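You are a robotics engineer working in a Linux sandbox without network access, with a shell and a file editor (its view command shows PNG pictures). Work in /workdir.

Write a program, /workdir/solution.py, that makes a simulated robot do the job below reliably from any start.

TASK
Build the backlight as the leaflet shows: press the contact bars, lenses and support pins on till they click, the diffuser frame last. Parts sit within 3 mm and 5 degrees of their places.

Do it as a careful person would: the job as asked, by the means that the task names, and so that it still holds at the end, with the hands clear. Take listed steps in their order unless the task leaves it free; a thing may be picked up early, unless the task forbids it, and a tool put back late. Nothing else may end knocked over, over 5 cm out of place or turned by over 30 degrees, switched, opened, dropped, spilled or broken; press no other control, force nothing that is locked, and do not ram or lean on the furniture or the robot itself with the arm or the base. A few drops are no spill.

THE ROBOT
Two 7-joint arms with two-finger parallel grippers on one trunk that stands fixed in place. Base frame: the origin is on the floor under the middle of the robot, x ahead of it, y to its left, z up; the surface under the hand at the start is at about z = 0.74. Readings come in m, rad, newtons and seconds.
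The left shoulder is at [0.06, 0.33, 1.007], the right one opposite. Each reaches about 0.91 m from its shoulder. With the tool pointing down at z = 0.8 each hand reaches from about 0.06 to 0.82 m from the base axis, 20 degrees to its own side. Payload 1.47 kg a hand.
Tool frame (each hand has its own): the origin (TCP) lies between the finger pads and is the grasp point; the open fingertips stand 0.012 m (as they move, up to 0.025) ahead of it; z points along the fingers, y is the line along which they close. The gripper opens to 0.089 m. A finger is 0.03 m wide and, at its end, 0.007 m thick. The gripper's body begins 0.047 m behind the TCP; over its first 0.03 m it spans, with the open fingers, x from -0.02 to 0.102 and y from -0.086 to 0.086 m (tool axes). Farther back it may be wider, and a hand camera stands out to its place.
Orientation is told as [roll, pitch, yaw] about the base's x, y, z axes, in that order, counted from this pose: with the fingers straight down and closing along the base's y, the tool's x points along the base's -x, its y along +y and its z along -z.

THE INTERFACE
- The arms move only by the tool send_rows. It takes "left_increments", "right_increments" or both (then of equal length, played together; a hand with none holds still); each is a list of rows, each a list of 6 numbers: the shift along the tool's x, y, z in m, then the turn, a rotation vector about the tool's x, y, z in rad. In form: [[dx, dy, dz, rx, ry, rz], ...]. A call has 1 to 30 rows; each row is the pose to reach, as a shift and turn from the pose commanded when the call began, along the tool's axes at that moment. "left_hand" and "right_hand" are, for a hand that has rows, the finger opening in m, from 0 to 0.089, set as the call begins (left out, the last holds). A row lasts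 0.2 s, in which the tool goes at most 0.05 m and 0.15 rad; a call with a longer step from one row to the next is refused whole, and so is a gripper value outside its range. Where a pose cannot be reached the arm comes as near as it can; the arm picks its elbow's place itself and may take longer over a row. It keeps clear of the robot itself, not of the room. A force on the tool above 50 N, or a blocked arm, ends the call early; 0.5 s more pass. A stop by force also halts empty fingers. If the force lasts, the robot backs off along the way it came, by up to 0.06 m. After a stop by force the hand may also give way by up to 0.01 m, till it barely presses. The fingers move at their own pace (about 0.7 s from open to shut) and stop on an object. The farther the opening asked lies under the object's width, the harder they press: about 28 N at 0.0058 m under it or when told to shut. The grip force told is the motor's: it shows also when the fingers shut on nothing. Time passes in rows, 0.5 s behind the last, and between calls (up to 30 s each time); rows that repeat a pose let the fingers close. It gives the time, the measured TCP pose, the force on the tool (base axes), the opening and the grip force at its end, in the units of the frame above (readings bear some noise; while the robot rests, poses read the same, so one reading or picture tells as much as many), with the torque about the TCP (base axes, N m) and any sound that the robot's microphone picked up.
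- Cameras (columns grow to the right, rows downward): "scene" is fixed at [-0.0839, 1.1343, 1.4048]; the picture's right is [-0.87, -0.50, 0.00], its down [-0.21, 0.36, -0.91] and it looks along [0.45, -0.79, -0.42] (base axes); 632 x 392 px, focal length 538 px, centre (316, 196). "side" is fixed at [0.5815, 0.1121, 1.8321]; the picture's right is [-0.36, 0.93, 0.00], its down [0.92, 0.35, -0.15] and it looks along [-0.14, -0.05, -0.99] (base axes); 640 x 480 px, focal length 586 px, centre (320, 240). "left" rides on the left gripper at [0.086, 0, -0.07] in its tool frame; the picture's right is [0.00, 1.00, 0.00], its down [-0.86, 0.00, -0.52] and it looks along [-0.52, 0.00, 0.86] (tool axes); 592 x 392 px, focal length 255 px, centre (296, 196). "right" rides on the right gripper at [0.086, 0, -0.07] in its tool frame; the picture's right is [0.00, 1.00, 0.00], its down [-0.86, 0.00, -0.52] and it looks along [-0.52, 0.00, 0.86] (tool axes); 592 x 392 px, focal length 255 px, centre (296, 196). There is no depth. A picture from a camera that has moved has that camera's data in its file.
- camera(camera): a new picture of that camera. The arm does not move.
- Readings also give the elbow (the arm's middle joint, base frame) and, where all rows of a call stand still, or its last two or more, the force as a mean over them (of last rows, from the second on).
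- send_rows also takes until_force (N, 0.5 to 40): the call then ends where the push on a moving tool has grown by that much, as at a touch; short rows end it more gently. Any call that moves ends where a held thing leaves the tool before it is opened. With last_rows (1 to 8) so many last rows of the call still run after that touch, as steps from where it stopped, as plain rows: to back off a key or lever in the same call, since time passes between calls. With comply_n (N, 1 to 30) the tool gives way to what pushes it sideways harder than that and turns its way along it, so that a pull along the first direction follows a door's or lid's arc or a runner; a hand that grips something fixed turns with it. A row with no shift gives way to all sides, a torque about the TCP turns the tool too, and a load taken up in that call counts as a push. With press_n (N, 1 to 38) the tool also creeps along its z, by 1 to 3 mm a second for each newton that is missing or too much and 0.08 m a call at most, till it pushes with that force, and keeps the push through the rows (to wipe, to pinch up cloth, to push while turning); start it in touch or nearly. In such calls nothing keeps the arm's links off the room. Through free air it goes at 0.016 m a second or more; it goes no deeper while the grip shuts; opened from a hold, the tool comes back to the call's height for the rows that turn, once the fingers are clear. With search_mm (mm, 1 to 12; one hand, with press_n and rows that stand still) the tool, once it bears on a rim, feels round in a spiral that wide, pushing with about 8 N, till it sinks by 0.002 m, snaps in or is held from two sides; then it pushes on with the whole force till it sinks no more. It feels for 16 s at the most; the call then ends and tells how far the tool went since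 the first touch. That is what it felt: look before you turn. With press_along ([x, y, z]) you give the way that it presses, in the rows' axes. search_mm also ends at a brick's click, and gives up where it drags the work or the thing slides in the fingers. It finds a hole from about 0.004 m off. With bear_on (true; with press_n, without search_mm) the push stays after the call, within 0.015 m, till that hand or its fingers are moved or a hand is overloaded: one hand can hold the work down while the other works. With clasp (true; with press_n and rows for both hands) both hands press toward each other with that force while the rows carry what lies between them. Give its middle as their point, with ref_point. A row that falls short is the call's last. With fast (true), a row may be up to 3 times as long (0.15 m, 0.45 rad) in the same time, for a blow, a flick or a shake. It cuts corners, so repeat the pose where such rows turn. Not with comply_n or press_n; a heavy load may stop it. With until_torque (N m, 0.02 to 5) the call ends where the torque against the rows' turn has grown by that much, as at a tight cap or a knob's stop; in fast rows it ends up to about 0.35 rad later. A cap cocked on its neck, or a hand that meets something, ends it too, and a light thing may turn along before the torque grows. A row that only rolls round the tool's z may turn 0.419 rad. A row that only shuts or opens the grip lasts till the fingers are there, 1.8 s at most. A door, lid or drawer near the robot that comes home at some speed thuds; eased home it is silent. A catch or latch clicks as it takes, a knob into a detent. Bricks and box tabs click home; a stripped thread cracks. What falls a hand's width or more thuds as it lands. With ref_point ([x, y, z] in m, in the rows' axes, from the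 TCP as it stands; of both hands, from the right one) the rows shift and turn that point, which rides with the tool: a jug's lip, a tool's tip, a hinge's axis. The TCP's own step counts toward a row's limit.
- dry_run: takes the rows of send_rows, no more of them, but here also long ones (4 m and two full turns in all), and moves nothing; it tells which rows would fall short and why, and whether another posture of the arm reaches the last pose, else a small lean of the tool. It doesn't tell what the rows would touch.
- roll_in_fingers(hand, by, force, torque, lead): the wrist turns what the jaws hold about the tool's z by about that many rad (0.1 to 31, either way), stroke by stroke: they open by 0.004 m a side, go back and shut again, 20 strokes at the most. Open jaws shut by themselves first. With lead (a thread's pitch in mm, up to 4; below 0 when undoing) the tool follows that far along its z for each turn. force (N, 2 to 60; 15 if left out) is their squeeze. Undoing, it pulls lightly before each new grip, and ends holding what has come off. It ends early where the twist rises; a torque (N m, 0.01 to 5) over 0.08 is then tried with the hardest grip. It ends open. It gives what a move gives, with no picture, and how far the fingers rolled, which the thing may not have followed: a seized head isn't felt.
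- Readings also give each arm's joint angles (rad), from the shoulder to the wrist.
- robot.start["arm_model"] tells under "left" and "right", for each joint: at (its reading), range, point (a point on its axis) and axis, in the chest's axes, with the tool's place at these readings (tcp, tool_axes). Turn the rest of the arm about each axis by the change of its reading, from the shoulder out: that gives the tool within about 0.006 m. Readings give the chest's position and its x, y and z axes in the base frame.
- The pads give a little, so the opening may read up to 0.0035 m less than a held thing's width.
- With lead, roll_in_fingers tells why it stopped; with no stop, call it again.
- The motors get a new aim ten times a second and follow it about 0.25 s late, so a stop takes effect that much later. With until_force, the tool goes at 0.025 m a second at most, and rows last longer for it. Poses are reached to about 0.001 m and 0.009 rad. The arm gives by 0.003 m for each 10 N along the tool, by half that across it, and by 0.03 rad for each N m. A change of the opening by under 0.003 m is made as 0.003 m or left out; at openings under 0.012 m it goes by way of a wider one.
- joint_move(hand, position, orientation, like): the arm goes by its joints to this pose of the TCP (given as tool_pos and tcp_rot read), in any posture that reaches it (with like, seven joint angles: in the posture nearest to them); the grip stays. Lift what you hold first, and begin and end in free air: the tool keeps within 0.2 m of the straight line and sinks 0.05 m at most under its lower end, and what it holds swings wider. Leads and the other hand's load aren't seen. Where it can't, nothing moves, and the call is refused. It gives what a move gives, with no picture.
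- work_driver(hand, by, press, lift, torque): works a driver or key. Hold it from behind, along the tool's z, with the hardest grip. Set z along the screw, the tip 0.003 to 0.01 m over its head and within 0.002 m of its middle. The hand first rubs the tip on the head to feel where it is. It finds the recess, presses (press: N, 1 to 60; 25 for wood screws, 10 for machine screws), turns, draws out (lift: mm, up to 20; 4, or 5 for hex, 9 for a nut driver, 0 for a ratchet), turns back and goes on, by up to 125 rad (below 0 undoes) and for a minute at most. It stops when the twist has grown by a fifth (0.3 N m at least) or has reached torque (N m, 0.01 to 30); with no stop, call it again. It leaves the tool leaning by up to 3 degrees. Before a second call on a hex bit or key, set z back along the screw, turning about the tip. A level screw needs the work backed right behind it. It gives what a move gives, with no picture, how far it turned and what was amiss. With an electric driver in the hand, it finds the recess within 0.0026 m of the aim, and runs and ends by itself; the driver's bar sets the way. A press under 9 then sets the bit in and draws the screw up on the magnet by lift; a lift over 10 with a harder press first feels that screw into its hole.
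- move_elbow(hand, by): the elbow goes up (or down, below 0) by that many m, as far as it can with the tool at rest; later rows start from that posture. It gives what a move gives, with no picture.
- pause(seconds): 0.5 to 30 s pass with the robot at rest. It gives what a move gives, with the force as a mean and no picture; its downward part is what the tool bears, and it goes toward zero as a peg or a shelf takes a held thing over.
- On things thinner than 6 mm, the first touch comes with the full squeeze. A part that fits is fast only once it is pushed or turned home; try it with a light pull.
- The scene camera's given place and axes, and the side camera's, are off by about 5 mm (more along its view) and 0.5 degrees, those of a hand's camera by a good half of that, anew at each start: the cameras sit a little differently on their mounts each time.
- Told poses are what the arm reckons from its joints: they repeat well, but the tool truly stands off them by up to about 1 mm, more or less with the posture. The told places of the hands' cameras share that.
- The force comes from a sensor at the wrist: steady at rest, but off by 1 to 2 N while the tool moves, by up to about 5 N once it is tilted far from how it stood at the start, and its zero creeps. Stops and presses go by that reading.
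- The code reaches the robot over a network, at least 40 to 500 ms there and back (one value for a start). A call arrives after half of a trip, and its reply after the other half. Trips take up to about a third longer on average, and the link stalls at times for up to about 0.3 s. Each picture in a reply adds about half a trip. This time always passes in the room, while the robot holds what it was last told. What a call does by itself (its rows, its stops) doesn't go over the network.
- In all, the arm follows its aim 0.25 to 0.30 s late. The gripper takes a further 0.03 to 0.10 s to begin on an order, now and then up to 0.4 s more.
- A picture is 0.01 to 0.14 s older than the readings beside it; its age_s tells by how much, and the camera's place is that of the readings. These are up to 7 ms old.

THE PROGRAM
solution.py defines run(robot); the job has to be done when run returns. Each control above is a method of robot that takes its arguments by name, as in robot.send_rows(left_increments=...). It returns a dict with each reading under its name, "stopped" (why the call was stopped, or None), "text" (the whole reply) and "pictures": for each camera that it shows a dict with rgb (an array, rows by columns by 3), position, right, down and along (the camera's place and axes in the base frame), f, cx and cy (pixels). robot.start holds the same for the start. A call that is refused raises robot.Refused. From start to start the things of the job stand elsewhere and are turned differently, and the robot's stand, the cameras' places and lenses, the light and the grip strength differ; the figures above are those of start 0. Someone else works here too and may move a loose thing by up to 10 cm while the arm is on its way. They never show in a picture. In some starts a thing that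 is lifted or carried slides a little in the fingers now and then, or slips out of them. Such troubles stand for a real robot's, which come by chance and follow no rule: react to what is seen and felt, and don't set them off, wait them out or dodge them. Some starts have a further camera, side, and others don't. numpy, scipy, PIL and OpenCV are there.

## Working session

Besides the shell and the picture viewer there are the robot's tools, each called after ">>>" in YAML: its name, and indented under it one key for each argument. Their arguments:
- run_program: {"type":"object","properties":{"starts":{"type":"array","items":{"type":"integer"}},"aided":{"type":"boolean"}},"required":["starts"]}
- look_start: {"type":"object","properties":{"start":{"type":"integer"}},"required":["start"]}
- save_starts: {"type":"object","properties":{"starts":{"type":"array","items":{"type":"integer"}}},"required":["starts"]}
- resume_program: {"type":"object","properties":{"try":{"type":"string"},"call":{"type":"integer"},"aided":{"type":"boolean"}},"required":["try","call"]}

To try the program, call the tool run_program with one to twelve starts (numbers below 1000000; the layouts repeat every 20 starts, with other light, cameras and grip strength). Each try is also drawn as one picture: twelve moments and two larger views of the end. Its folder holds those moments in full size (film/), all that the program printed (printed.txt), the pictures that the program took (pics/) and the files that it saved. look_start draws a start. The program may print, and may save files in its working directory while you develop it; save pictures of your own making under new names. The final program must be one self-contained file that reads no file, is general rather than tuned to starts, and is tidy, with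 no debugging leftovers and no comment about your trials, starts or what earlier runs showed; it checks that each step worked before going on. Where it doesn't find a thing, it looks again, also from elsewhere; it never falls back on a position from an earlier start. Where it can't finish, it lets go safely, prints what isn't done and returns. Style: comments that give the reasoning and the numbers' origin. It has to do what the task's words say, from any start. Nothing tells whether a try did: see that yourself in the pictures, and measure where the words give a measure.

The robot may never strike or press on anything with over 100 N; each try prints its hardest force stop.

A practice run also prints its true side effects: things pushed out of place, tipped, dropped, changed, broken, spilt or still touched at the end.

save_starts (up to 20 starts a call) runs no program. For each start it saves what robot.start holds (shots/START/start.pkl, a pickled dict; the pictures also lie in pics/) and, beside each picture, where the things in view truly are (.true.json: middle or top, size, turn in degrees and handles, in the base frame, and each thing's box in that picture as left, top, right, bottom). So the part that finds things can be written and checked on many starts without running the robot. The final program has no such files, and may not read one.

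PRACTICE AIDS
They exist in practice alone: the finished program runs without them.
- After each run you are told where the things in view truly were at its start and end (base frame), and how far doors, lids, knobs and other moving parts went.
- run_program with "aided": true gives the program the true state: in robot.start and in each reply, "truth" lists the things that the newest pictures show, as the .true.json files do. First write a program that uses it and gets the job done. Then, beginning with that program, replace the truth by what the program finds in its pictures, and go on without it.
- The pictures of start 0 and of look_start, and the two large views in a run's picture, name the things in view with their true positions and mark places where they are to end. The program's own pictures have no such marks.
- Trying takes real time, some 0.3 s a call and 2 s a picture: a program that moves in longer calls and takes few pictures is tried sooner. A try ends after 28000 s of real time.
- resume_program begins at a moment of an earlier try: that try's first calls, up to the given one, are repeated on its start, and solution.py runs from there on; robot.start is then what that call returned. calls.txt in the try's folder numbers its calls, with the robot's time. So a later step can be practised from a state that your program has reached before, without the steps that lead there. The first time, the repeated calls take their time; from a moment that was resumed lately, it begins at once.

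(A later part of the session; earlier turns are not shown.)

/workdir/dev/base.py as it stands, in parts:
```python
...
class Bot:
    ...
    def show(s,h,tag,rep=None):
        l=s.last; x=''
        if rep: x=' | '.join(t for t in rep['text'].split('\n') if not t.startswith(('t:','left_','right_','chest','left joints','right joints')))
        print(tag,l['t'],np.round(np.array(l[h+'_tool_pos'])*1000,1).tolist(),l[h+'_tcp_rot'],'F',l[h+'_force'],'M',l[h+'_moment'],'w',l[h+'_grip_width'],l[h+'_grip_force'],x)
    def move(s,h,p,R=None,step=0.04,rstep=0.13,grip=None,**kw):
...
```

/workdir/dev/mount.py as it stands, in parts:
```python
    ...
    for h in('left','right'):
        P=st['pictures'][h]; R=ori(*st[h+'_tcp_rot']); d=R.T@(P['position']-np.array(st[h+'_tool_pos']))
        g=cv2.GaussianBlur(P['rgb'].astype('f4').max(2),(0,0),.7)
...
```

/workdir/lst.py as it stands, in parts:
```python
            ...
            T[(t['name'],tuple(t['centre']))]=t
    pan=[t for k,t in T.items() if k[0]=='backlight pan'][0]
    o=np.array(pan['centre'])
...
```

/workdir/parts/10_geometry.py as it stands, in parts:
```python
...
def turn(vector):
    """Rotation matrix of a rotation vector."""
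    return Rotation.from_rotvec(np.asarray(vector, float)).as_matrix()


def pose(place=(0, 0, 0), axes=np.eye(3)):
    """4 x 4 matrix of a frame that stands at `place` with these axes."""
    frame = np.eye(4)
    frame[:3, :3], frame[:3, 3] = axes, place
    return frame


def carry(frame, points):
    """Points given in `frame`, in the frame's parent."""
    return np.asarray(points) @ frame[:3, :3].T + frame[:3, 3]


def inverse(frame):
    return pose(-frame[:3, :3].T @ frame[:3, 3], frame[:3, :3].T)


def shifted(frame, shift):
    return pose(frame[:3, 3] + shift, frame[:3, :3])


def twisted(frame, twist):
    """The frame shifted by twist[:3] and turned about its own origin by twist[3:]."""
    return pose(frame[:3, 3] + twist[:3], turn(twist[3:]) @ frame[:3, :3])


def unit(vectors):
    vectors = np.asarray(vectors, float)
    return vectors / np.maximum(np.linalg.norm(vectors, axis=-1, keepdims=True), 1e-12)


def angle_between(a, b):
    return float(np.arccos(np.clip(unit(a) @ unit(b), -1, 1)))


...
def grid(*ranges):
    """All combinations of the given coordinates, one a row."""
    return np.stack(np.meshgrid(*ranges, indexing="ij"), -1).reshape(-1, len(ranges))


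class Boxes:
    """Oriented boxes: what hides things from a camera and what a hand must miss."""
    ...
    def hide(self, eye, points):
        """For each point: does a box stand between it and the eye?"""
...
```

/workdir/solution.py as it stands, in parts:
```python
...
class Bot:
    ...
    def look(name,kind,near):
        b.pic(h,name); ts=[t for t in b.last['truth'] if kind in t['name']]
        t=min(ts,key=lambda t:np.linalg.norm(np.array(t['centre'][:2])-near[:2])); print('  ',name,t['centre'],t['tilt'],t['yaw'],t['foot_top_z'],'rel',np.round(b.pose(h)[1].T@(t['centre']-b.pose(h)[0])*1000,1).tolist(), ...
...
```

View /workdir/pics/m.png

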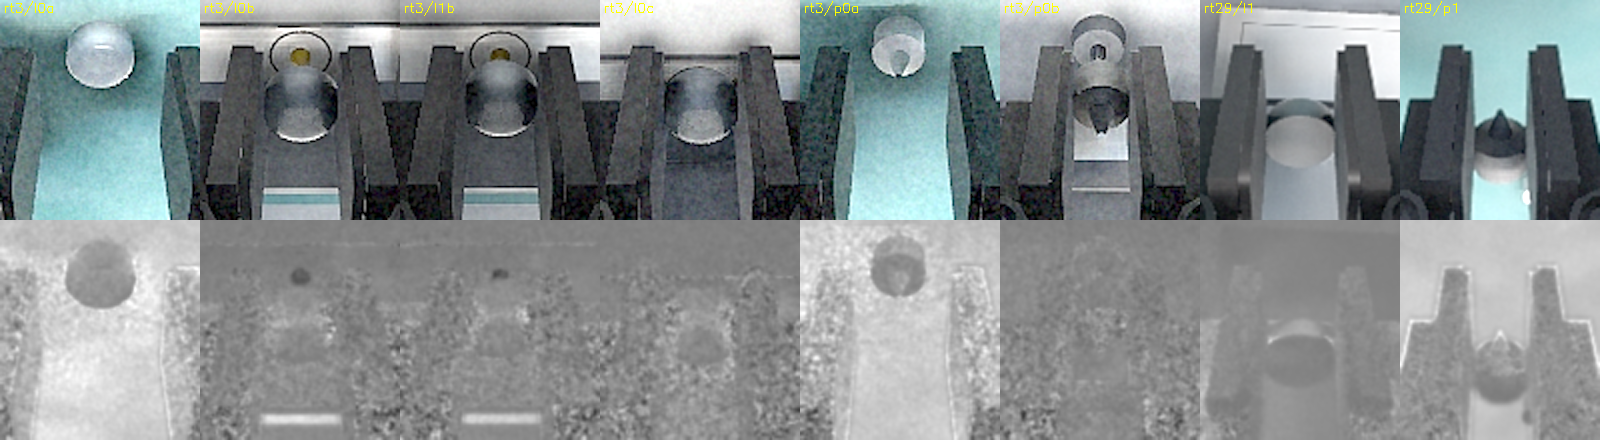

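```bash
cd /workdir; cat > parts/00_head.py <<'E'
"""Builds the backlight of the leaflet: LED strips, contact bars, lenses, pins, frame.

Every place comes from the hand cameras: a model of a thing's edges is fitted to the pictures.
The pan and the strips first serve as a target to calibrate those cameras. For each seat the
program then finds a loose part, looks at it closely, plans a grip that clears everything
near, measures how the part sits in the fingers, lowers it by touch and presses till it
clicks. A part that lies on its side or back is first stood up on a free patch of the board.

Lengths are metres, but the sizes in the shapes are millimetres. These sizes were measured on
the parts in calibrated pictures; those of the hand are from the robot's description.
"""
import cv2
import numpy as np
from scipy.spatial.transform import Rotation
E
cat > parts/20_shapes.py <<'E'


# ---------------------------------------------------------------- shapes

# How an edge looks: its inner side is brighter or darker, it is a thin dark line, or it is
# any change of colour (a part between the fingers is in their shadow).
BRIGHT, DARK, LINE, ANY = 1, -1, 2, 0


def box(xs, ys, zs):
    return np.array([sorted(xs), sorted(ys), sorted(zs)], float).T * MM


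def block(half_x, half_y, low, high, x=0, y=0):
    return box((x - half_x, x + half_x), (y - half_y, y + half_y), (low, high))


def walls(half_x, half_y, thick, low, high):
    """The four sides of an open box."""
    return ([box((s * half_x, s * (half_x - thick)), (-half_y, half_y), (low, high)) for s in (1, -1)]
            + [box((-half_x, half_x), (s * half_y, s * (half_y - thick)), (low, high)) for s in (1, -1)])


def edge_rows(points, tangents, look, facing):
    """Edge samples: point, tangent (inner side on its left), the direction that the camera has
    to be in for the edge to show (zero: any) and its look."""
    return np.column_stack([points * MM, tangents, facing, np.full(len(points), look)])


def wall_facing(tangents, side):
    """side 1: the edge shows with the wall outside it; -1: with the wall inside it; 0: always."""
    return side * np.cross(tangents, UP) - 0.1 * abs(side) * UP


def rectangle(half_x, half_y, z, look, side=0, x=0, y=0, pitch=5):
    corners = np.array([[1, -1], [1, 1], [-1, 1], [-1, -1], [1, -1]]) * [half_x, half_y] + [x, y]
    rows = []
    for a, b in zip(corners, corners[1:]):
        count = max(2, int(np.linalg.norm(b - a) / pitch))
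        share = (np.arange(count)[:, None] + 1) / (count + 1)
        tangents = np.tile(np.r_[unit(b - a), 0], (count, 1))
        points = np.column_stack([a + share * (b - a), np.full(count, z)])
        rows.append(edge_rows(points, tangents, look, wall_facing(tangents, side)))
    return np.vstack(rows)


def spokes(count):
    angles = (np.arange(count) + 0.5) * 2 * np.pi / count
    return np.column_stack([np.cos(angles), np.sin(angles), np.zeros(count)])


def circle(radius, z, look, side=0, x=0, y=0, count=24):
    tangents = np.cross(UP, spokes(count))
    return edge_rows(radius * spokes(count) + [x, y, z], tangents, look, wall_facing(tangents, side))


def revolved(*profile):
    """Corner points of a convex round body from its (radius, height) profile."""
    return np.vstack([radius * spokes(32) + [0, 0, z] for radius, z in profile]) * MM


def corners_of(one_box):
    return grid(*one_box.T)


class Shape:
    """boxes bound it; edges are its fixed edges; hulls are convex pieces whose outline depends
    on the view. A loose part is gripped across its x axis, over `width`."""

    def __init__(self, name, boxes, edges=(), hulls=(), look=BRIGHT, width=0, round_part=False):
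        self.name, self.boxes, self.hulls, self.look = name, np.array(boxes), hulls, look
        self.edges = np.vstack(edges) if len(edges) else np.zeros((0, 10))
        self.width, self.round = width * MM, round_part


# The pan's frame: origin under its middle on the board, x away from the robot, y along it.
RIB_X, POST_Y, LED_PITCH, STUD_Y, RIB_TOP, STRIP_TOP = 33, 83, 48, 24, 10, 12
RAIL_Y, RAIL_XS, RAIL_TOP = 66.5, (-185, -100), 9
BOARD_XS, BOARD_YS, TABLE_TOP = (-205, 115), (-380, 420), -10
SIDES = (1, -1)

PAN = Shape(
    "pan",
    boxes=walls(70, 120, 2.5, 0, 28) + [block(70, 120, 0, 3)]
    + [block(6, 93, 0, RIB_TOP, x=s * RIB_X) for s in SIDES]
    + [block(7.5, 7.5, 0, RIB_TOP, y=s * STUD_Y) for s in SIDES]
    + [block(2, 2, 0, 15, y=s * STUD_Y) for s in SIDES]
    + [block(1.7, 1.7, 0, 23, s * RIB_X, t * POST_Y) for s in SIDES for t in SIDES],
    edges=[rectangle(70, 120, 28, BRIGHT), rectangle(67.5, 117.5, 28, DARK, side=-1)]
    + [rectangle(6, 93, RIB_TOP, BRIGHT, side=1, x=s * RIB_X) for s in SIDES]
    + [circle(7.5, RIB_TOP, BRIGHT, side=1, y=s * STUD_Y) for s in SIDES])

# What is fixed round the pan, in its frame: table, board, the board's two back walls, the
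# brackets of the pan's nest and the rails that the strips come on.
BENCH = Shape(
    "bench",
    boxes=[block(900, 900, -60, TABLE_TOP), box(BOARD_XS, BOARD_YS, (TABLE_TOP, 0)),
           box((107, 115), (-400, -218), (TABLE_TOP, 42)), box((107, 115), (225, 420), (TABLE_TOP, 42))]
    + [box((s * 70, s * 78), (t * 106, t * 128), (0, 8)) for s in SIDES for t in SIDES]
    + [box((s * 56, s * 78), (t * 120, t * 128), (0, 8)) for s in SIDES for t in SIDES]
    + [box(RAIL_XS, (s * RAIL_Y - 3, s * RAIL_Y + 3), (0, RAIL_TOP)) for s in SIDES])

# The leaflet's frame: origin in the middle of its lower edge, z out of the page, x up the page.
LEAFLET = Shape("leaflet", boxes=[box((0, 330), (-210, 210), (-200, 0))],
                edges=[rectangle(165, 210, 0, BRIGHT, x=165, pitch=8)])
LEAFLET_SLOPE = np.radians(54)

# A loose part's frame: origin in the middle of its underside, z up when it stands upright.
STRIP = Shape(
    "LED strip", width=18, boxes=[block(9, 95, 0, 2)],
    edges=[rectangle(9, 95, 2, BRIGHT)]
    + [circle(8.15, 2, LINE, y=k * LED_PITCH)[np.abs(spokes(24)[:, 0]) < 0.8] for k in (-1, 0, 1)]
    + [circle(2.2, 2, DARK, y=s * POST_Y, count=8) for s in SIDES])
BAR = Shape("contact bar", width=16, boxes=[block(8, 46, 0, 11)], look=DARK,
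            hulls=[corners_of(block(8, 46, 0, 11))], edges=[rectangle(2.3, 22.5, 11, BRIGHT, pitch=3)])
LENS = Shape("lens", width=18, round_part=True, boxes=[block(9, 9, 0, 9)],
             hulls=[revolved((9, 0), (9, 5.5), (8.3, 7.4), (6.5, 8.6), (4, 9))])
PIN = Shape("support pin", width=14, round_part=True, boxes=[block(7, 7, 0, 9.5), block(3, 3, 9.5, 17.5)],
            hulls=[revolved((7, 0), (7, 9.5)), revolved((3.3, 9.5), (0.8, 17.5))])
FRAME = Shape(
    "diffuser frame", width=8, boxes=walls(74, 124, 8, 0, 22) + [block(66, 116, 8, 10)],
    edges=[rectangle(74, 124, 22, DARK, side=-1), rectangle(74, 124, 0, DARK, side=1),
           rectangle(66, 116, 22, BRIGHT, side=1), rectangle(66, 116, 10, BRIGHT, side=-1)])
# A lens that shows its underside shows only that: its wall has the grey of the table.
LENS_UNDERSIDE = circle(9, 0, BRIGHT, count=40) * [1, 1, 1, -1, -1, -1, 1, 1, 1, 1]


class Thing:
    """A shape at a pose."""

    def __init__(self, shape, frame):
        self.shape, self.frame = shape, frame

    @property
    def middle(self):
        """Middle of its main body (for a pin, without the spike)."""
        return carry(self.frame, self.shape.boxes[0].mean(0) * UP)

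    @property
    def tilt(self):
        return angle_between(self.frame[:3, 2], UP)

    @property
    def solid(self):
        return self.frame, self.shape.boxes


def fingertip(opening):
    """How far the fingertips stand ahead of the TCP: they swing on 55 mm links, from 12 mm
    when open to 25.2 mm at an opening of 18.4 mm."""
    return (25.2 - 55 + np.sqrt(55 ** 2 - (opening / MM / 2 - 9.2) ** 2)) * MM


def hand_boxes(opening, grow=0):
    """The hand in its tool frame: two steps of each finger first, then knuckles, links, body,
    camera and wrist. `grow` widens the fingers outward, in mm."""
    half, tip = opening / MM / 2, fingertip(opening) / MM
    steps = [(15, 7, tip - 17.5, tip + grow), (15, 11.5, tip - 40, tip - 17.5 + grow),
             (17, 18, tip - 55, tip - 40 + grow), (19, 38, -47, tip - 55 + grow)]
    fingers = [box((-wide - grow, wide + grow), (s * half, s * (half + thick + grow)), (back, front))
               for wide, thick, back, front in steps for s in SIDES]
    return np.array(fingers + [box((-20, 20), (-60, 60), (-77, -47)), box((20, 102), (-25, 25), (-95, -47)),
                               box((-42, 42), (-52, 52), (-150, -77)), block(45, 45, -290, -150)])
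E
cat > parts/30_vision.py <<'E'


# ---------------------------------------------------------------- pictures and edge fits

# Slope of brightness (its share a pixel) from which on an edge counts as clear; the cameras'
# grain makes about a fifth of this.
CLEAR_EDGE = 0.08


def lookup(image, pixels):
    """Values of the image at pixel positions of shape (rows, columns, 2)."""
    pixels = pixels.astype(np.float32)
    return cv2.remap(image, pixels[..., 0], pixels[..., 1], cv2.INTER_LINEAR, borderMode=cv2.BORDER_REPLICATE)


class View:
    """A hand camera's picture, with the camera's pose and the hand as it stood."""

    def __init__(self, picture, mount, tool, opening):
        self.rgb = np.asarray(picture["rgb"], np.float32)
        u, _, vt = np.linalg.svd(np.column_stack([picture["right"], picture["down"], picture["along"]]))
        self.told = pose(picture["position"], u @ vt)
        self.camera = self.told @ mount
        self.focal, self.centre = picture["f"], np.array([picture["cx"], picture["cy"]]) - 0.5
        self.tool, self.hand = tool, (tool, hand_boxes(opening, grow=1.5)[:8])
        smooth = cv2.GaussianBlur(self.rgb, (0, 0), 0.6)
        self.slopes = [cv2.Sobel(smooth, -1, dx, 1 - dx, ksize=1) / 2 for dx in (1, 0)]
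        self.grey_slopes = np.dstack([slope.mean(2) for slope in self.slopes])
        self.level = cv2.GaussianBlur(self.rgb.mean(2), (0, 0), 2) + 10

    @property
    def eye(self):
        return self.camera[:3, 3]

    def local(self, points):
        return (points - self.eye) @ self.camera[:3, :3]

    def project(self, points):
        local = self.local(points)
        return self.focal * local[..., :2] / np.maximum(local[..., 2:], 1e-3) + self.centre

    def sees(self, points, cover=()):
        """Which points are in the picture, hidden neither by the hand nor by `cover`."""
        inside = (np.abs(self.project(points) - self.centre) < self.centre - 4).all(1)
        if inside.any():
            inside[inside] = ~Boxes([self.hand, *cover]).hide(self.eye, points[inside])
        return inside

    def colours(self, points):
        return lookup(self.rgb, self.project(points)[None])[0]

    def outline(self, thing):
        """Edge rows, in the thing's frame, of the outline of its convex pieces."""
        if thing.shape is LENS and unit(self.eye - thing.frame[:3, 3]) @ thing.frame[:3, 2] < -0.45:
            return [LENS_UNDERSIDE]
        rings = []
        for hull in thing.shape.hulls:
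            pixels = self.project(carry(thing.frame, hull)).astype(np.float32)
            order = cv2.convexHull(pixels, clockwise=True, returnPoints=False).ravel()
            order = np.r_[order, order[0]]
            rings.append((hull[order], pixels[order]))
        rows = []
        for points, pixels in rings:
            run = np.r_[0, np.cumsum(np.linalg.norm(np.diff(pixels, axis=0), axis=1))]
            at = np.linspace(0, run[-1], int(np.clip(run[-1] / 2, 8, 120)), endpoint=False)
            k = np.searchsorted(run, at, side="right") - 1
            share = ((at - run[k]) / (run[k + 1] - run[k]))[:, None]
            samples = points[k] + share * (points[k + 1] - points[k])
            ring = edge_rows(samples / MM, unit(points[k + 1] - points[k]), thing.shape.look, 0 * samples)
            for _, other in rings:
                if other is not pixels:
                    spots = self.project(carry(thing.frame, ring[:, :3]))
                    ring = ring[[cv2.pointPolygonTest(other, tuple(spot), True) < -0.3 for spot in spots]]
            rows.append(ring)
        return rows

    def edges(self, thing, cover=(), shaded=False):
        """The thing's edge samples that should show: points, inward picture normals, looks."""
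        rows = np.vstack([thing.shape.edges, *self.outline(thing)])
        axes = thing.frame[:3, :3]
        points = carry(thing.frame, rows[:, :3])
        shows = np.sum((rows[:, 6:9] @ axes.T) * (self.eye - points), 1) >= 0
        shows &= self.sees(points, cover if thing.shape.hulls else [*cover, thing.solid])
        rows, points = rows[shows], points[shows]
        along = unit(self.project(points + 1e-4 * rows[:, 3:6] @ axes.T) - self.project(points))
        return points, along[:, ::-1] * [1, -1], np.full(len(rows), ANY) if shaded else rows[:, 9]

    def response(self, pixels, normals, looks):
        """How strongly each sample's edge shows at its row of pixel positions, in grey a pixel."""
        normals = normals[:, None].astype(np.float32)

        def across(where, rows):
            return np.sum(lookup(self.grey_slopes, where) * normals[rows], -1)

        strength = np.zeros(pixels.shape[:2], np.float32)
        step, line, either = np.abs(looks) == 1, looks == LINE, looks == ANY
        if step.any():
            strength[step] = looks[step, None] * across(pixels[step], step)
        if line.any():
            strength[line] = (across(pixels[line] + 0.9 * normals[line], line)
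                              - across(pixels[line] - 0.9 * normals[line], line)) / 2
        if either.any():
            slope = sum(lookup(self.slopes[k], pixels[either]) * normals[either][..., k:k + 1] for k in (0, 1))
            strength[either] = np.sqrt(np.mean(slope ** 2, -1))
        return strength

    def match(self, points, normals, looks, reach):
        """For each sample: how far (px) along its normal the edge lies, and how clear it is."""
        offsets = np.arange(-reach - 0.5, reach + 0.6, 0.5)
        pixels = self.project(points)[:, None]
        profile = self.response(pixels + offsets[:, None] * normals[:, None], normals, looks)
        profile /= lookup(self.level, pixels)
        before, peak, after = profile[:, :-2], profile[:, 1:-1], profile[:, 2:]
        # Of two edges in reach the nearer one wins, unless it is much weaker.
        worth = np.sqrt(np.maximum(peak, 0)) * np.exp(-0.5 * (offsets[1:-1] / reach) ** 2)
        worth[(peak < before) | (peak < after)] = 0
        best = np.arange(len(points)), worth.argmax(1)
        bend = np.minimum(before[best] - 2 * peak[best] + after[best], -1e-9)
        fine = np.clip(0.25 * (before[best] - after[best]) / bend, -0.25, 0.25)
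        return offsets[1:-1][best[1]] + fine, np.tanh(peak[best] / CLEAR_EDGE) * (worth[best] > 0)


def support(thing, views, cover=(), shaded=False):
    """The share of the thing's edges that the pictures bear out to within about 0.7 px."""
    found = [np.zeros(0)]
    for view in views:
        points, normals, looks = view.edges(thing, cover, shaded)
        if len(points):
            offset, clear = view.match(points, normals, looks, 2)
            found.append(clear * np.exp(-0.5 * (offset / 0.7) ** 2))
    found = np.concatenate(found)
    # A few samples fit anything, so they count as if there were 25 at least.
    return float(found.sum() / max(len(found), 25))


def slide(thing, views, shifts, cover=(), shaded=False):
    """How well the thing's edges lie on the pictures' for each of the given shifts."""
    total, count = np.zeros(len(shifts)), 0
    for view in views:
        points, normals, looks = view.edges(thing, cover, shaded)
        if len(points):
            every = slice(None, None, 1 + len(points) // 150)
            pixels = view.project(points[every, None] + shifts)
            strength = view.response(pixels, normals[every], looks[every]) / lookup(view.level, pixels)
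            total += np.tanh(np.maximum(strength, 0) / (2 * CLEAR_EDGE)).sum(0)
            count += len(pixels)
    return total / max(count, 25)


def freedom(x=0, y=0, z=0, roll=0, pitch=0, yaw=0, axes=np.eye(3)):
    """The ways that a fit may move a thing, as twists of the size that is to be expected:
    shifts (mm) along and turns (degrees) about the given axes."""
    sizes = np.r_[np.array([x, y, z]) * MM, np.radians([roll, pitch, yaw])]
    return (np.kron(np.eye(2), axes.T) * sizes[:, None])[sizes > 0]


def fit(loose, views, cover=(), shaded=False, mount_freedom=np.zeros((0, 6)), reaches=(4, 3, 2, 2)):
    """Moves things (pairs of a thing and its freedom) till their edges lie on the pictures'.
    With mount_freedom the camera's mount, shared by the views, is fitted too."""
    ways = [way for _, way in loose] + [mount_freedom]
    ends = np.cumsum([0] + [len(way) for way in ways])
    spans = [slice(a, b) for a, b in zip(ends, ends[1:])]
    frames, cameras = [thing.frame for thing, _ in loose], [view.camera for view in views]
    amounts = np.zeros(ends[-1])
    for reach in reaches:
        rows, misses, weights = [], [], []
        for view in views:
            for (thing, way), span in zip(loose, spans):
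                points, normals, looks = view.edges(thing, cover, shaded)
                if not len(points):
                    continue
                miss, clear = view.match(points, normals, looks, reach)
                # Change of the picture position along the normal for a shift of the point.
                local = view.local(points)
                slope = np.column_stack([normals, -np.sum(normals * local[:, :2], 1) / local[:, 2]])
                slope *= view.focal / local[:, 2:]
                world = slope @ view.camera[:3, :3].T
                row = np.zeros((len(points), len(amounts)))
                row[:, span] = np.hstack([world, np.cross(points - thing.frame[:3, 3], world)]) @ way.T
                row[:, spans[-1]] = -np.hstack([slope, np.cross(local, slope)]) @ mount_freedom.T
                rows.append(row), misses.append(miss), weights.append(clear)
        if not rows:
            return
        rows, misses, weights = np.vstack(rows), np.concatenate(misses), np.concatenate(weights)
        step = np.zeros(len(amounts))
        for _ in range(4):
            # Cauchy weights drop samples that caught some other edge; neighbouring samples
            # err alike, so each counts as if it were 1 px unsure.
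            weight = weights / (1 + ((misses - rows @ step) / (0.25 * reach)) ** 2)
            step = np.linalg.solve(rows.T @ (rows * weight[:, None]) + np.eye(len(step)),
                                   rows.T @ (weight * misses) - amounts)
        amounts += step
        for (thing, way), span, frame in zip(loose, spans, frames):
            thing.frame = twisted(frame, amounts[span] @ way)
        for view, camera in zip(views, cameras):
            view.camera = camera @ twisted(np.eye(4), amounts[spans[-1]] @ mount_freedom)


def settle(thing, views, span, way, cover=(), shaded=False):
    """Looks for the thing within `span` of its pose, fits it there and gives the support."""
    steps = np.linspace(-span, span, 2 * int(np.clip(span / MM, 3, 15)) + 1)
    shifts = grid(steps, steps, [0])
    thing.frame = shifted(thing.frame, shifts[slide(thing, views, shifts, cover, shaded).argmax()])
    fit([(thing, way)], views, cover, shaded)
    return support(thing, views, cover, shaded)
E
cat > dev/lab.py <<'E'
import glob,pickle,sys,time,json,os
exec(''.join(open(f).read() for f in sorted(glob.glob('/workdir/parts/*.py'))))
np.set_printoptions(precision=2,suppress=True,linewidth=160)
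R0=np.diag([-1.,1,-1])
def load(f): return pickle.load(open(f,'rb'))
def oldview(f,mount=np.eye(4),h='right'):
    P=load(f); s=P['state']; tool=pose(s[h+'_tool_pos'],Rotation.from_euler('xyz',s[h+'_tcp_rot']).as_matrix()@R0)
    v=View(P,mount,tool,s[h+'_grip_width']); v.truth=P.get('truth'); v.name=f[-12:-4]; return v
def from_truth(t):
    sh={'led strip':STRIP,'contact bar':BAR,'led lens':LENS,'support pin':PIN,'diffuser frame':FRAME,'backlight pan':PAN}.get(t['name'])
    if sh is None: return None
    hz={STRIP:2,BAR:5.5,LENS:4.5,PIN:8.75,FRAME:11,PAN:14}[sh]*MM; a=np.radians(t['yaw'])
    R=turn([0,0,a+(0 if sh is BAR or sh.round else np.pi/2)])
    if t['tilt'] and sh.round: R=R@turn([0,np.radians(t['tilt']),0])
    return Thing(sh,pose(np.array(t['centre'])-hz*R[:,2],R))
def overlay(v,things,cover=(),sc=2,crop=None,boxes=(),shaded=False,gamma=.7):
    im=cv2.resize(v.rgb,None,fx=sc,fy=sc,interpolation=cv2.INTER_CUBIC); im=(np.clip(im/255,0,1)**gamma*255).astype('uint8')[:,:,::-1].copy()
    S=lambda p:tuple(np.round(((p+.5)*sc-.5)*16).astype(int))
    for t in things:
        p,n,l=v.edges(t,cover,shaded)
        if not len(p): continue
        o,c=v.match(p,n,l,2)
        for q,oo,cc in zip(v.project(p),o,c): cv2.circle(im,S(q),12,(0,255,0) if abs(oo)<.7 and cc>.4 else (0,0,255),-1,cv2.LINE_AA,4)
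    for F,B in boxes:
        for b in B:
            c=carry(F,corners_of(b))
            for i in range(8):
                for j in(1,2,4):
                    if not i&j:
                        L=np.linspace(c[i],c[i|j],20); L=L[v.local(L)[:,2]>.02]
                        if len(L)>1: cv2.line(im,S(v.project(L[0])),S(v.project(L[-1])),(255,0,255),1,cv2.LINE_AA,4)
    if crop is not None:
        (u,w),r=v.project(np.array(crop[0])),crop[1]; im=cv2.getRectSubPix(im,(2*r*sc,2*r*sc),(float(u*sc),float(w*sc)))
    cv2.putText(im,getattr(v,'name',''),(3,12),0,.45,(0,255,255),1)
    return im
def save(ims,n,f='/workdir/pics/m.png'):
    h=max(i.shape[0] for i in ims); w=max(i.shape[1] for i in ims)
    W=np.zeros((h*((len(ims)+n-1)//n),w*n,3),np.uint8)
    for k,i in enumerate(ims): W[k//n*h:k//n*h+i.shape[0],k%n*w:k%n*w+i.shape[1]]=i
    cv2.imwrite(f,W)
def tw(F): return np.r_[F[:3,3]*1000,np.degrees(Rotation.from_matrix(F[:3,:3]).as_rotvec())]
E
cat > dev/t1.py <<'E'
from lab import *
def calib(fs,use=(PAN,STRIP)):
    vs=[oldview(f) for f in fs]; th={}
    for v in vs:
        for t in v.truth:
            T=from_truth(t)
            if T and T.shape in use: th[tuple(t['centre'])]=T
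    th=list(th.values()); t0=time.time()
    loose=[(t,freedom(3,3,3,yaw=1)) for t in th]
    fit(loose,vs,mount_freedom=freedom(3,3,3,.4,.4,.4),reaches=(8,8,6,4,3,2,2))
    m=inverse(vs[0].told)@vs[0].camera
    print('mount',tw(m),'t',round(time.time()-t0,2))
    for t in th: print('  ',t.shape.name,tw(t.frame),np.array([support(t,[v]) for v in vs]))
    return vs,th,m
if __name__=='__main__':
    print(np.load('cal3.npy')*[1e3,1e3,1e3,57.3,57.3,57.3])
    D='../runs/003_start3/'
    calib([D+f'cal{k:02d}.pkl' for k in range(9)],(STRIP,))
    calib([D+f'cal{k:02d}.pkl' for k in range(15)],(PAN,))
    vs,th,m=calib([D+f'cal{k:02d}.pkl' for k in range(15)]); np.save('mount3.npy',m)
    for s in(26,29,32,37):
        calib([f'../runs/006_start{s}/c{k}.pkl' for k in range(5)],(PAN,))
        vs,th,m=calib([f'../runs/006_start{s}/c{k}.pkl' for k in range(5)]); np.save(f'mount{s}.npy',m)
        pan=[t for t in th if t.shape is PAN][0]; np.save(f'pan{s}.npy',pan.frame)
        if s==32: ims=[overlay(vs[0],th,boxes=[vs[0].hand],sc=2)]+[overlay(oldview(f'../runs/006_start{s}/k06.pkl',m),[],boxes=[(pan.frame,BENCH.boxes[1:])],sc=2)]
    save(ims,1)
E
cd dev; python3 t1.py
```

```text
[-0.22  0.87  0.89  0.17 -0.02 -0.02]
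mount [-0.45  0.82  1.02  0.15  0.04 -0.01] t 0.08
   LED strip [306.39 -95.35 759.37   0.     0.    -0.11] [0.89 0.95 0.94 0.97 0.92 0.89 0.93 0.93 0.93]
   LED strip [354.32 -95.43 759.38   0.     0.    -0.12] [0.9  0.93 0.95 0.95 0.94 0.91 0.9  0.9  0.9 ]
mount [-0.45  0.31  0.82  0.07  0.08 -0.05] t 0.18
   pan [473.39 -95.48 749.94   0.     0.    -0.03] [0.77 0.89 0.86 0.82 0.78 0.91 0.8  0.75 0.9  0.74 0.73 0.73 0.84 0.75 0.79]
mount [-0.53  0.48  0.81  0.08  0.08 -0.04] t 0.3
   LED strip [306.24 -95.34 759.27   0.     0.    -0.07] [0.9  0.97 0.93 0.96 0.87 0.89 0.93 0.93 0.9  0.   0.   0.   0.   0.95 0.92]
   LED strip [354.23 -95.39 759.29   0.     0.    -0.07] [0.89 0.93 0.94 0.94 0.9  0.91 0.91 0.91 0.87 0.   0.   0.   0.   0.94 0.92]
   pan [473.49 -95.51 749.99   0.     0.    -0.03] [0.77 0.89 0.87 0.82 0.8  0.91 0.79 0.74 0.9  0.74 0.75 0.73 0.83 0.74 0.73]
mount [-0.44 -1.02  6.52 -0.25  0.1  -0.08] t 0.06
   pan [ 623.42 -144.02  750.48    0.      0.      0.04] [0.9  0.92 0.92 0.92 0.86]
mount [-0.87 -0.45  6.78 -0.2   0.12 -0.05] t 0.11
   LED strip [ 456.52 -144.33  759.7     0.      0.     -0.02] [0.97 0.98 0.98 0.97 0.95]
   LED strip [ 504.46 -144.35  759.78    0.      0.     -0.02] [0.95 0.96 0.96 0.96 0.94]
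   pan [ 623.81 -144.45  750.34    0.      0.     -0.01] [0.89 0.92 0.92 0.92 0.86]
mount [ 0.26  1.25 -2.59  0.18 -0.29  0.42] t 0.06
   pan [573.2    3.95 751.78   0.     0.    -0.11] [0.69 0.77 0.84 0.79 0.67]
mount [-0.51  0.61 -2.15  0.05 -0.11  0.26] t 0.11
   LED strip [405.95   4.23 760.54   0.     0.     0.22] [0.68 0.84 0.67 0.72 0.77]
   LED strip [453.94   4.34 760.69   0.     0.     0.13] [0.67 0.83 0.69 0.68 0.74]
   pan [573.11   4.2  751.55   0.     0.     0.1 ] [0.72 0.78 0.83 0.79 0.6 ]
mount [ 2.2  -0.82 -1.    0.08  0.01  0.05] t 0.06
   pan [522.47 -43.83 749.75   0.     0.     0.08] [0.81 0.76 0.87 0.83 0.75]
mount [ 2.09 -0.73 -1.02  0.06  0.06 -0.04] t 0.11
   LED strip [355.41 -44.33 759.45   0.     0.     0.19] [0.86 0.77 0.68 0.79 0.82]
   LED strip [403.43 -44.13 759.47   0.     0.     0.19] [0.79 0.76 0.74 0.82 0.75]
   pan [522.49 -43.82 749.91   0.     0.     0.16] [0.81 0.75 0.86 0.84 0.73]
mount [-2.81  1.02 -2.94  0.22  0.02 -0.5 ] t 0.07
   pan [474.01 -94.38 750.99   0.     0.     0.5 ] [0.77 0.78 0.85 0.86 0.58]
mount [-3.19  0.85 -2.25  0.23  0.06 -0.28] t 0.1
   LED strip [306.54 -95.29 759.4    0.     0.     0.22] [0.71 0.78 0.65 0.74 0.56]
   LED strip [354.61 -95.04 759.63   0.     0.     0.24] [0.69 0.76 0.7  0.74 0.61]
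   pan [473.76 -94.63 750.5    0.     0.     0.29] [0.71 0.77 0.84 0.86 0.63]
```

View /workdir/pics/m.png

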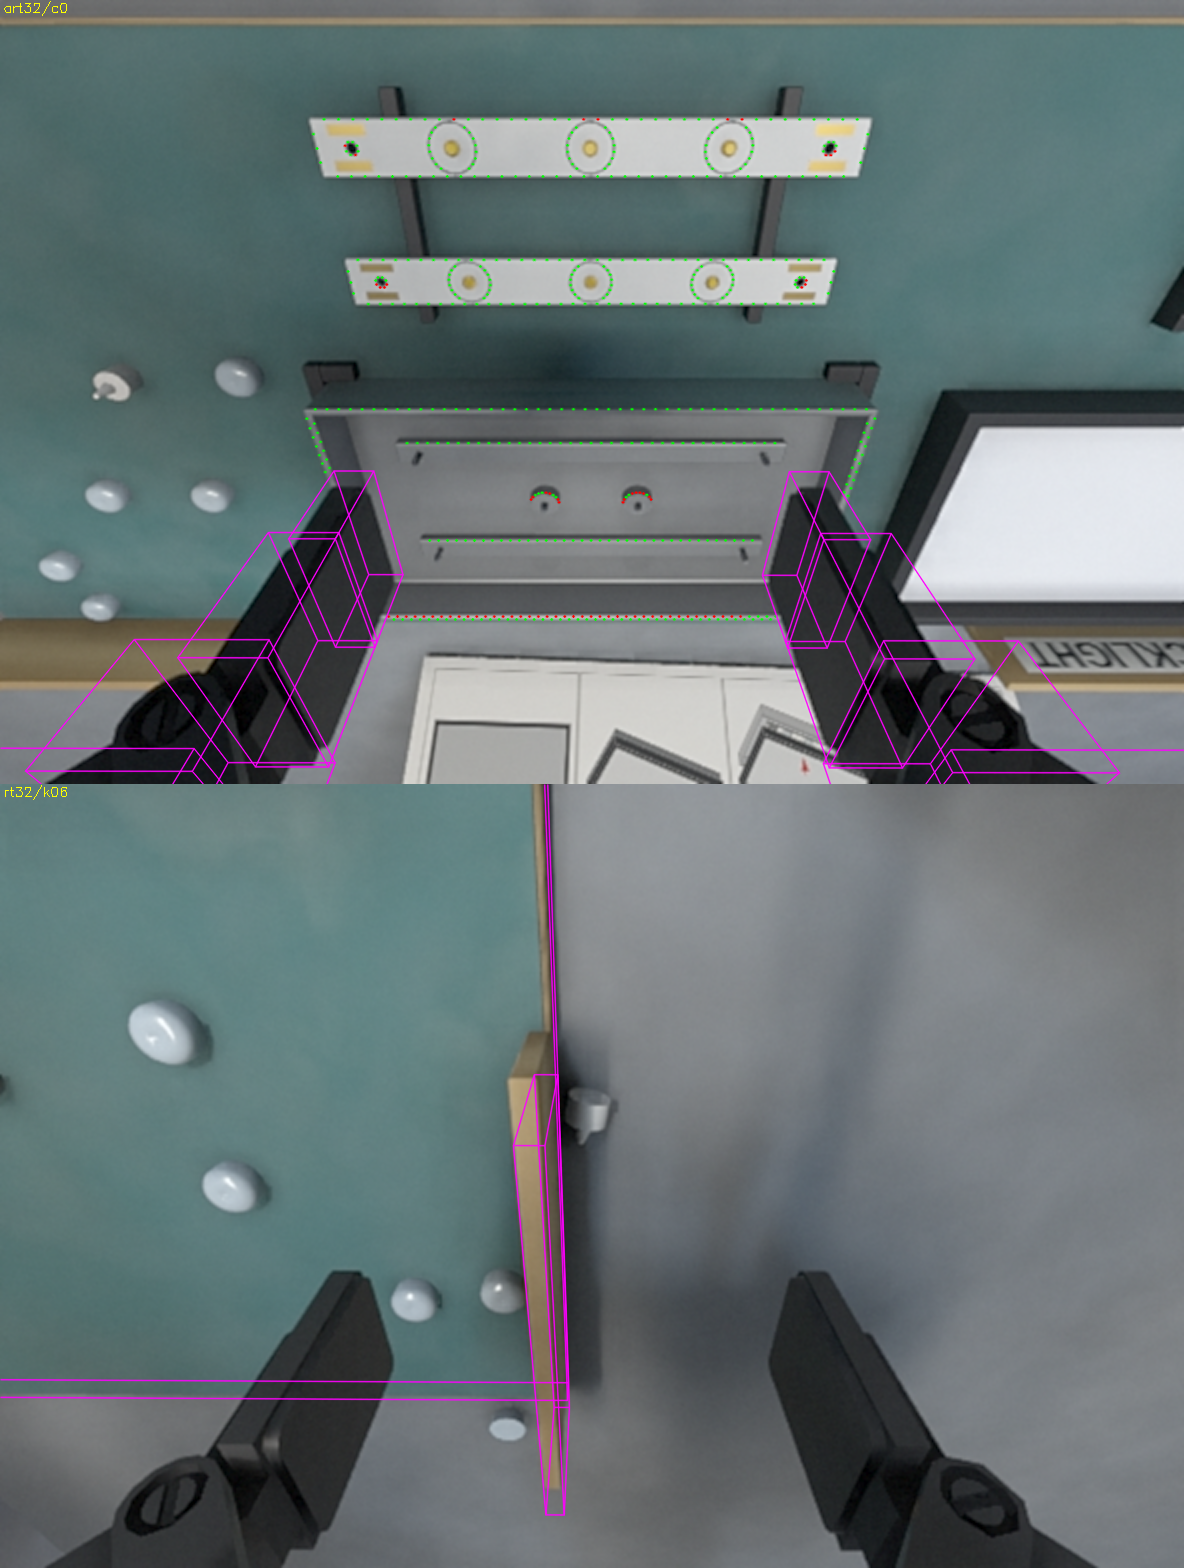

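```bash
cd /workdir; sed -i 's/box((107, 115), (-400, -218), (TABLE_TOP, 42)), box((107, 115), (225, 420), (TABLE_TOP, 42))/box((107, 115), (-380, -200), (TABLE_TOP, 42)), box((107, 115), (240, 420), (TABLE_TOP, 42))/' parts/20_shapes.py; cd dev; cat > t2.py <<'E'
from lab import *
from scipy.optimize import minimize
m=np.load('mount3.npy')
def data(fs,shape):
    out=[]
    for f in fs:
        v=oldview(f,m)
        for t in v.truth:
            T=from_truth(t)
            if T and T.shape is shape and T.frame[2,3]<.765 and abs(T.middle[0]-.473)<.2:
                if not shape.round or T.tilt<.1: T.frame[2,3]=.75 if shape is not STRIP else .759
                if settle(T,[v],.003,freedom(2,2,0 if T.tilt<.1 else .5,yaw=0 if shape.round and T.tilt<.1 else 3))>(.55 if shape.round else .4) and (np.linalg.norm(v.eye-T.middle)<.2 or not shape.round): out.append((v,T))
    return out
def cost(D):
    c=0
    for v,T in D:
        fit([(T,freedom(2,2,0 if T.tilt<.1 else .5,yaw=0 if T.shape.round and T.tilt<.1 else 3))],[v],reaches=(2,)); c-=support(T,[v])
    return c/len(D)
E2='../runs/002_start3/'; E5='../runs/005_start3/'; E3='../runs/003_start3/'
fs=[E2+f'small{k}.pkl' for k in range(4)]+[E5+n+'.pkl' for n in('l0a','l1a','p0a')]
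D=data(fs,LENS); print(len(D),cost(D))
def f(p): LENS.hulls=[revolved((p[0],0),(p[0],p[1]),(p[2],p[3]),(p[4],8.7),(3,9))]; return cost(D)
r=minimize(f,[9,5,8.3,7.2,6],method='Powell',options=dict(maxfev=150,xtol=.05),bounds=[(8.5,9.5),(2,7),(7,9),(6,8.5),(4,8)]); print(r.x,r.fun); f(r.x)
ims=[overlay(v,[T],sc=4,crop=(T.middle,28)) for v,T in D[:14]]
D=data(fs,PIN); print(len(D),cost(D))
def f(p): PIN.hulls=[revolved((p[0],0),(p[0],p[1])),revolved((p[2],p[1]),(p[3],p[4]))]; return cost(D)
r=minimize(f,[7,9.5,3.3,.8,17.5],method='Powell',options=dict(maxfev=150,xtol=.05),bounds=[(6.5,7.5),(8,11),(2,4),(.3,1.5),(16,19)]); print(r.x,r.fun); f(r.x)
ims+=[overlay(v,[T],sc=4,crop=(T.middle,28)) for v,T in D[:7]]
save(ims,7)
D=data([E3+f'cal{k}.pkl' for k in(15,16,17,19)]+[E2+'frame.pkl',E5+'f0.pkl'][:1],FRAME); print(len(D),cost(D))
def f(p): FRAME.edges=np.vstack([rectangle(74,124,p[0],DARK,side=-1),rectangle(74,124,0,DARK,side=1),rectangle(74-p[1],124-p[1],p[0],BRIGHT,side=1),rectangle(74-p[1],124-p[1],p[2],BRIGHT,side=-1)]); return cost(D)
r=minimize(f,[22,8,10],method='Powell',options=dict(maxfev=80,xtol=.05),bounds=[(21,23),(7,9),(8,12)]); print(r.x,r.fun)
D=data([E3+f'cal{k}.pkl' for k in(15,18,19)]+[E2+'bars.pkl'],BAR); print(len(D),cost(D))
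def f(p): BAR.hulls=[corners_of(block(8,46,0,p[0]))]; BAR.edges=rectangle(p[1],p[2],p[0],BRIGHT,pitch=3); return cost(D)
r=minimize(f,[11,2.3,22.5],method='Powell',options=dict(maxfev=80,xtol=.05),bounds=[(10,12),(2,3),(21,24)]); print(r.x,r.fun)
E
time python3 t2.py
```

```text
16 -0.7238237293005876
[8.99 5.81 7.89 7.44 6.43] -0.7478430390896875
10 -0.7708989445600026
[ 7.01  8.9   3.65  0.56 17.78] -0.7885227307701546
5 -0.726413165970345
[22.53  7.04 10.59] -0.838427010558503
8 -0.8025698068509558
[10.89  2.13 22.09] -0.8275489031779454
real	0m7.080s
user	0m6.933s
sys	0m0.389s
```

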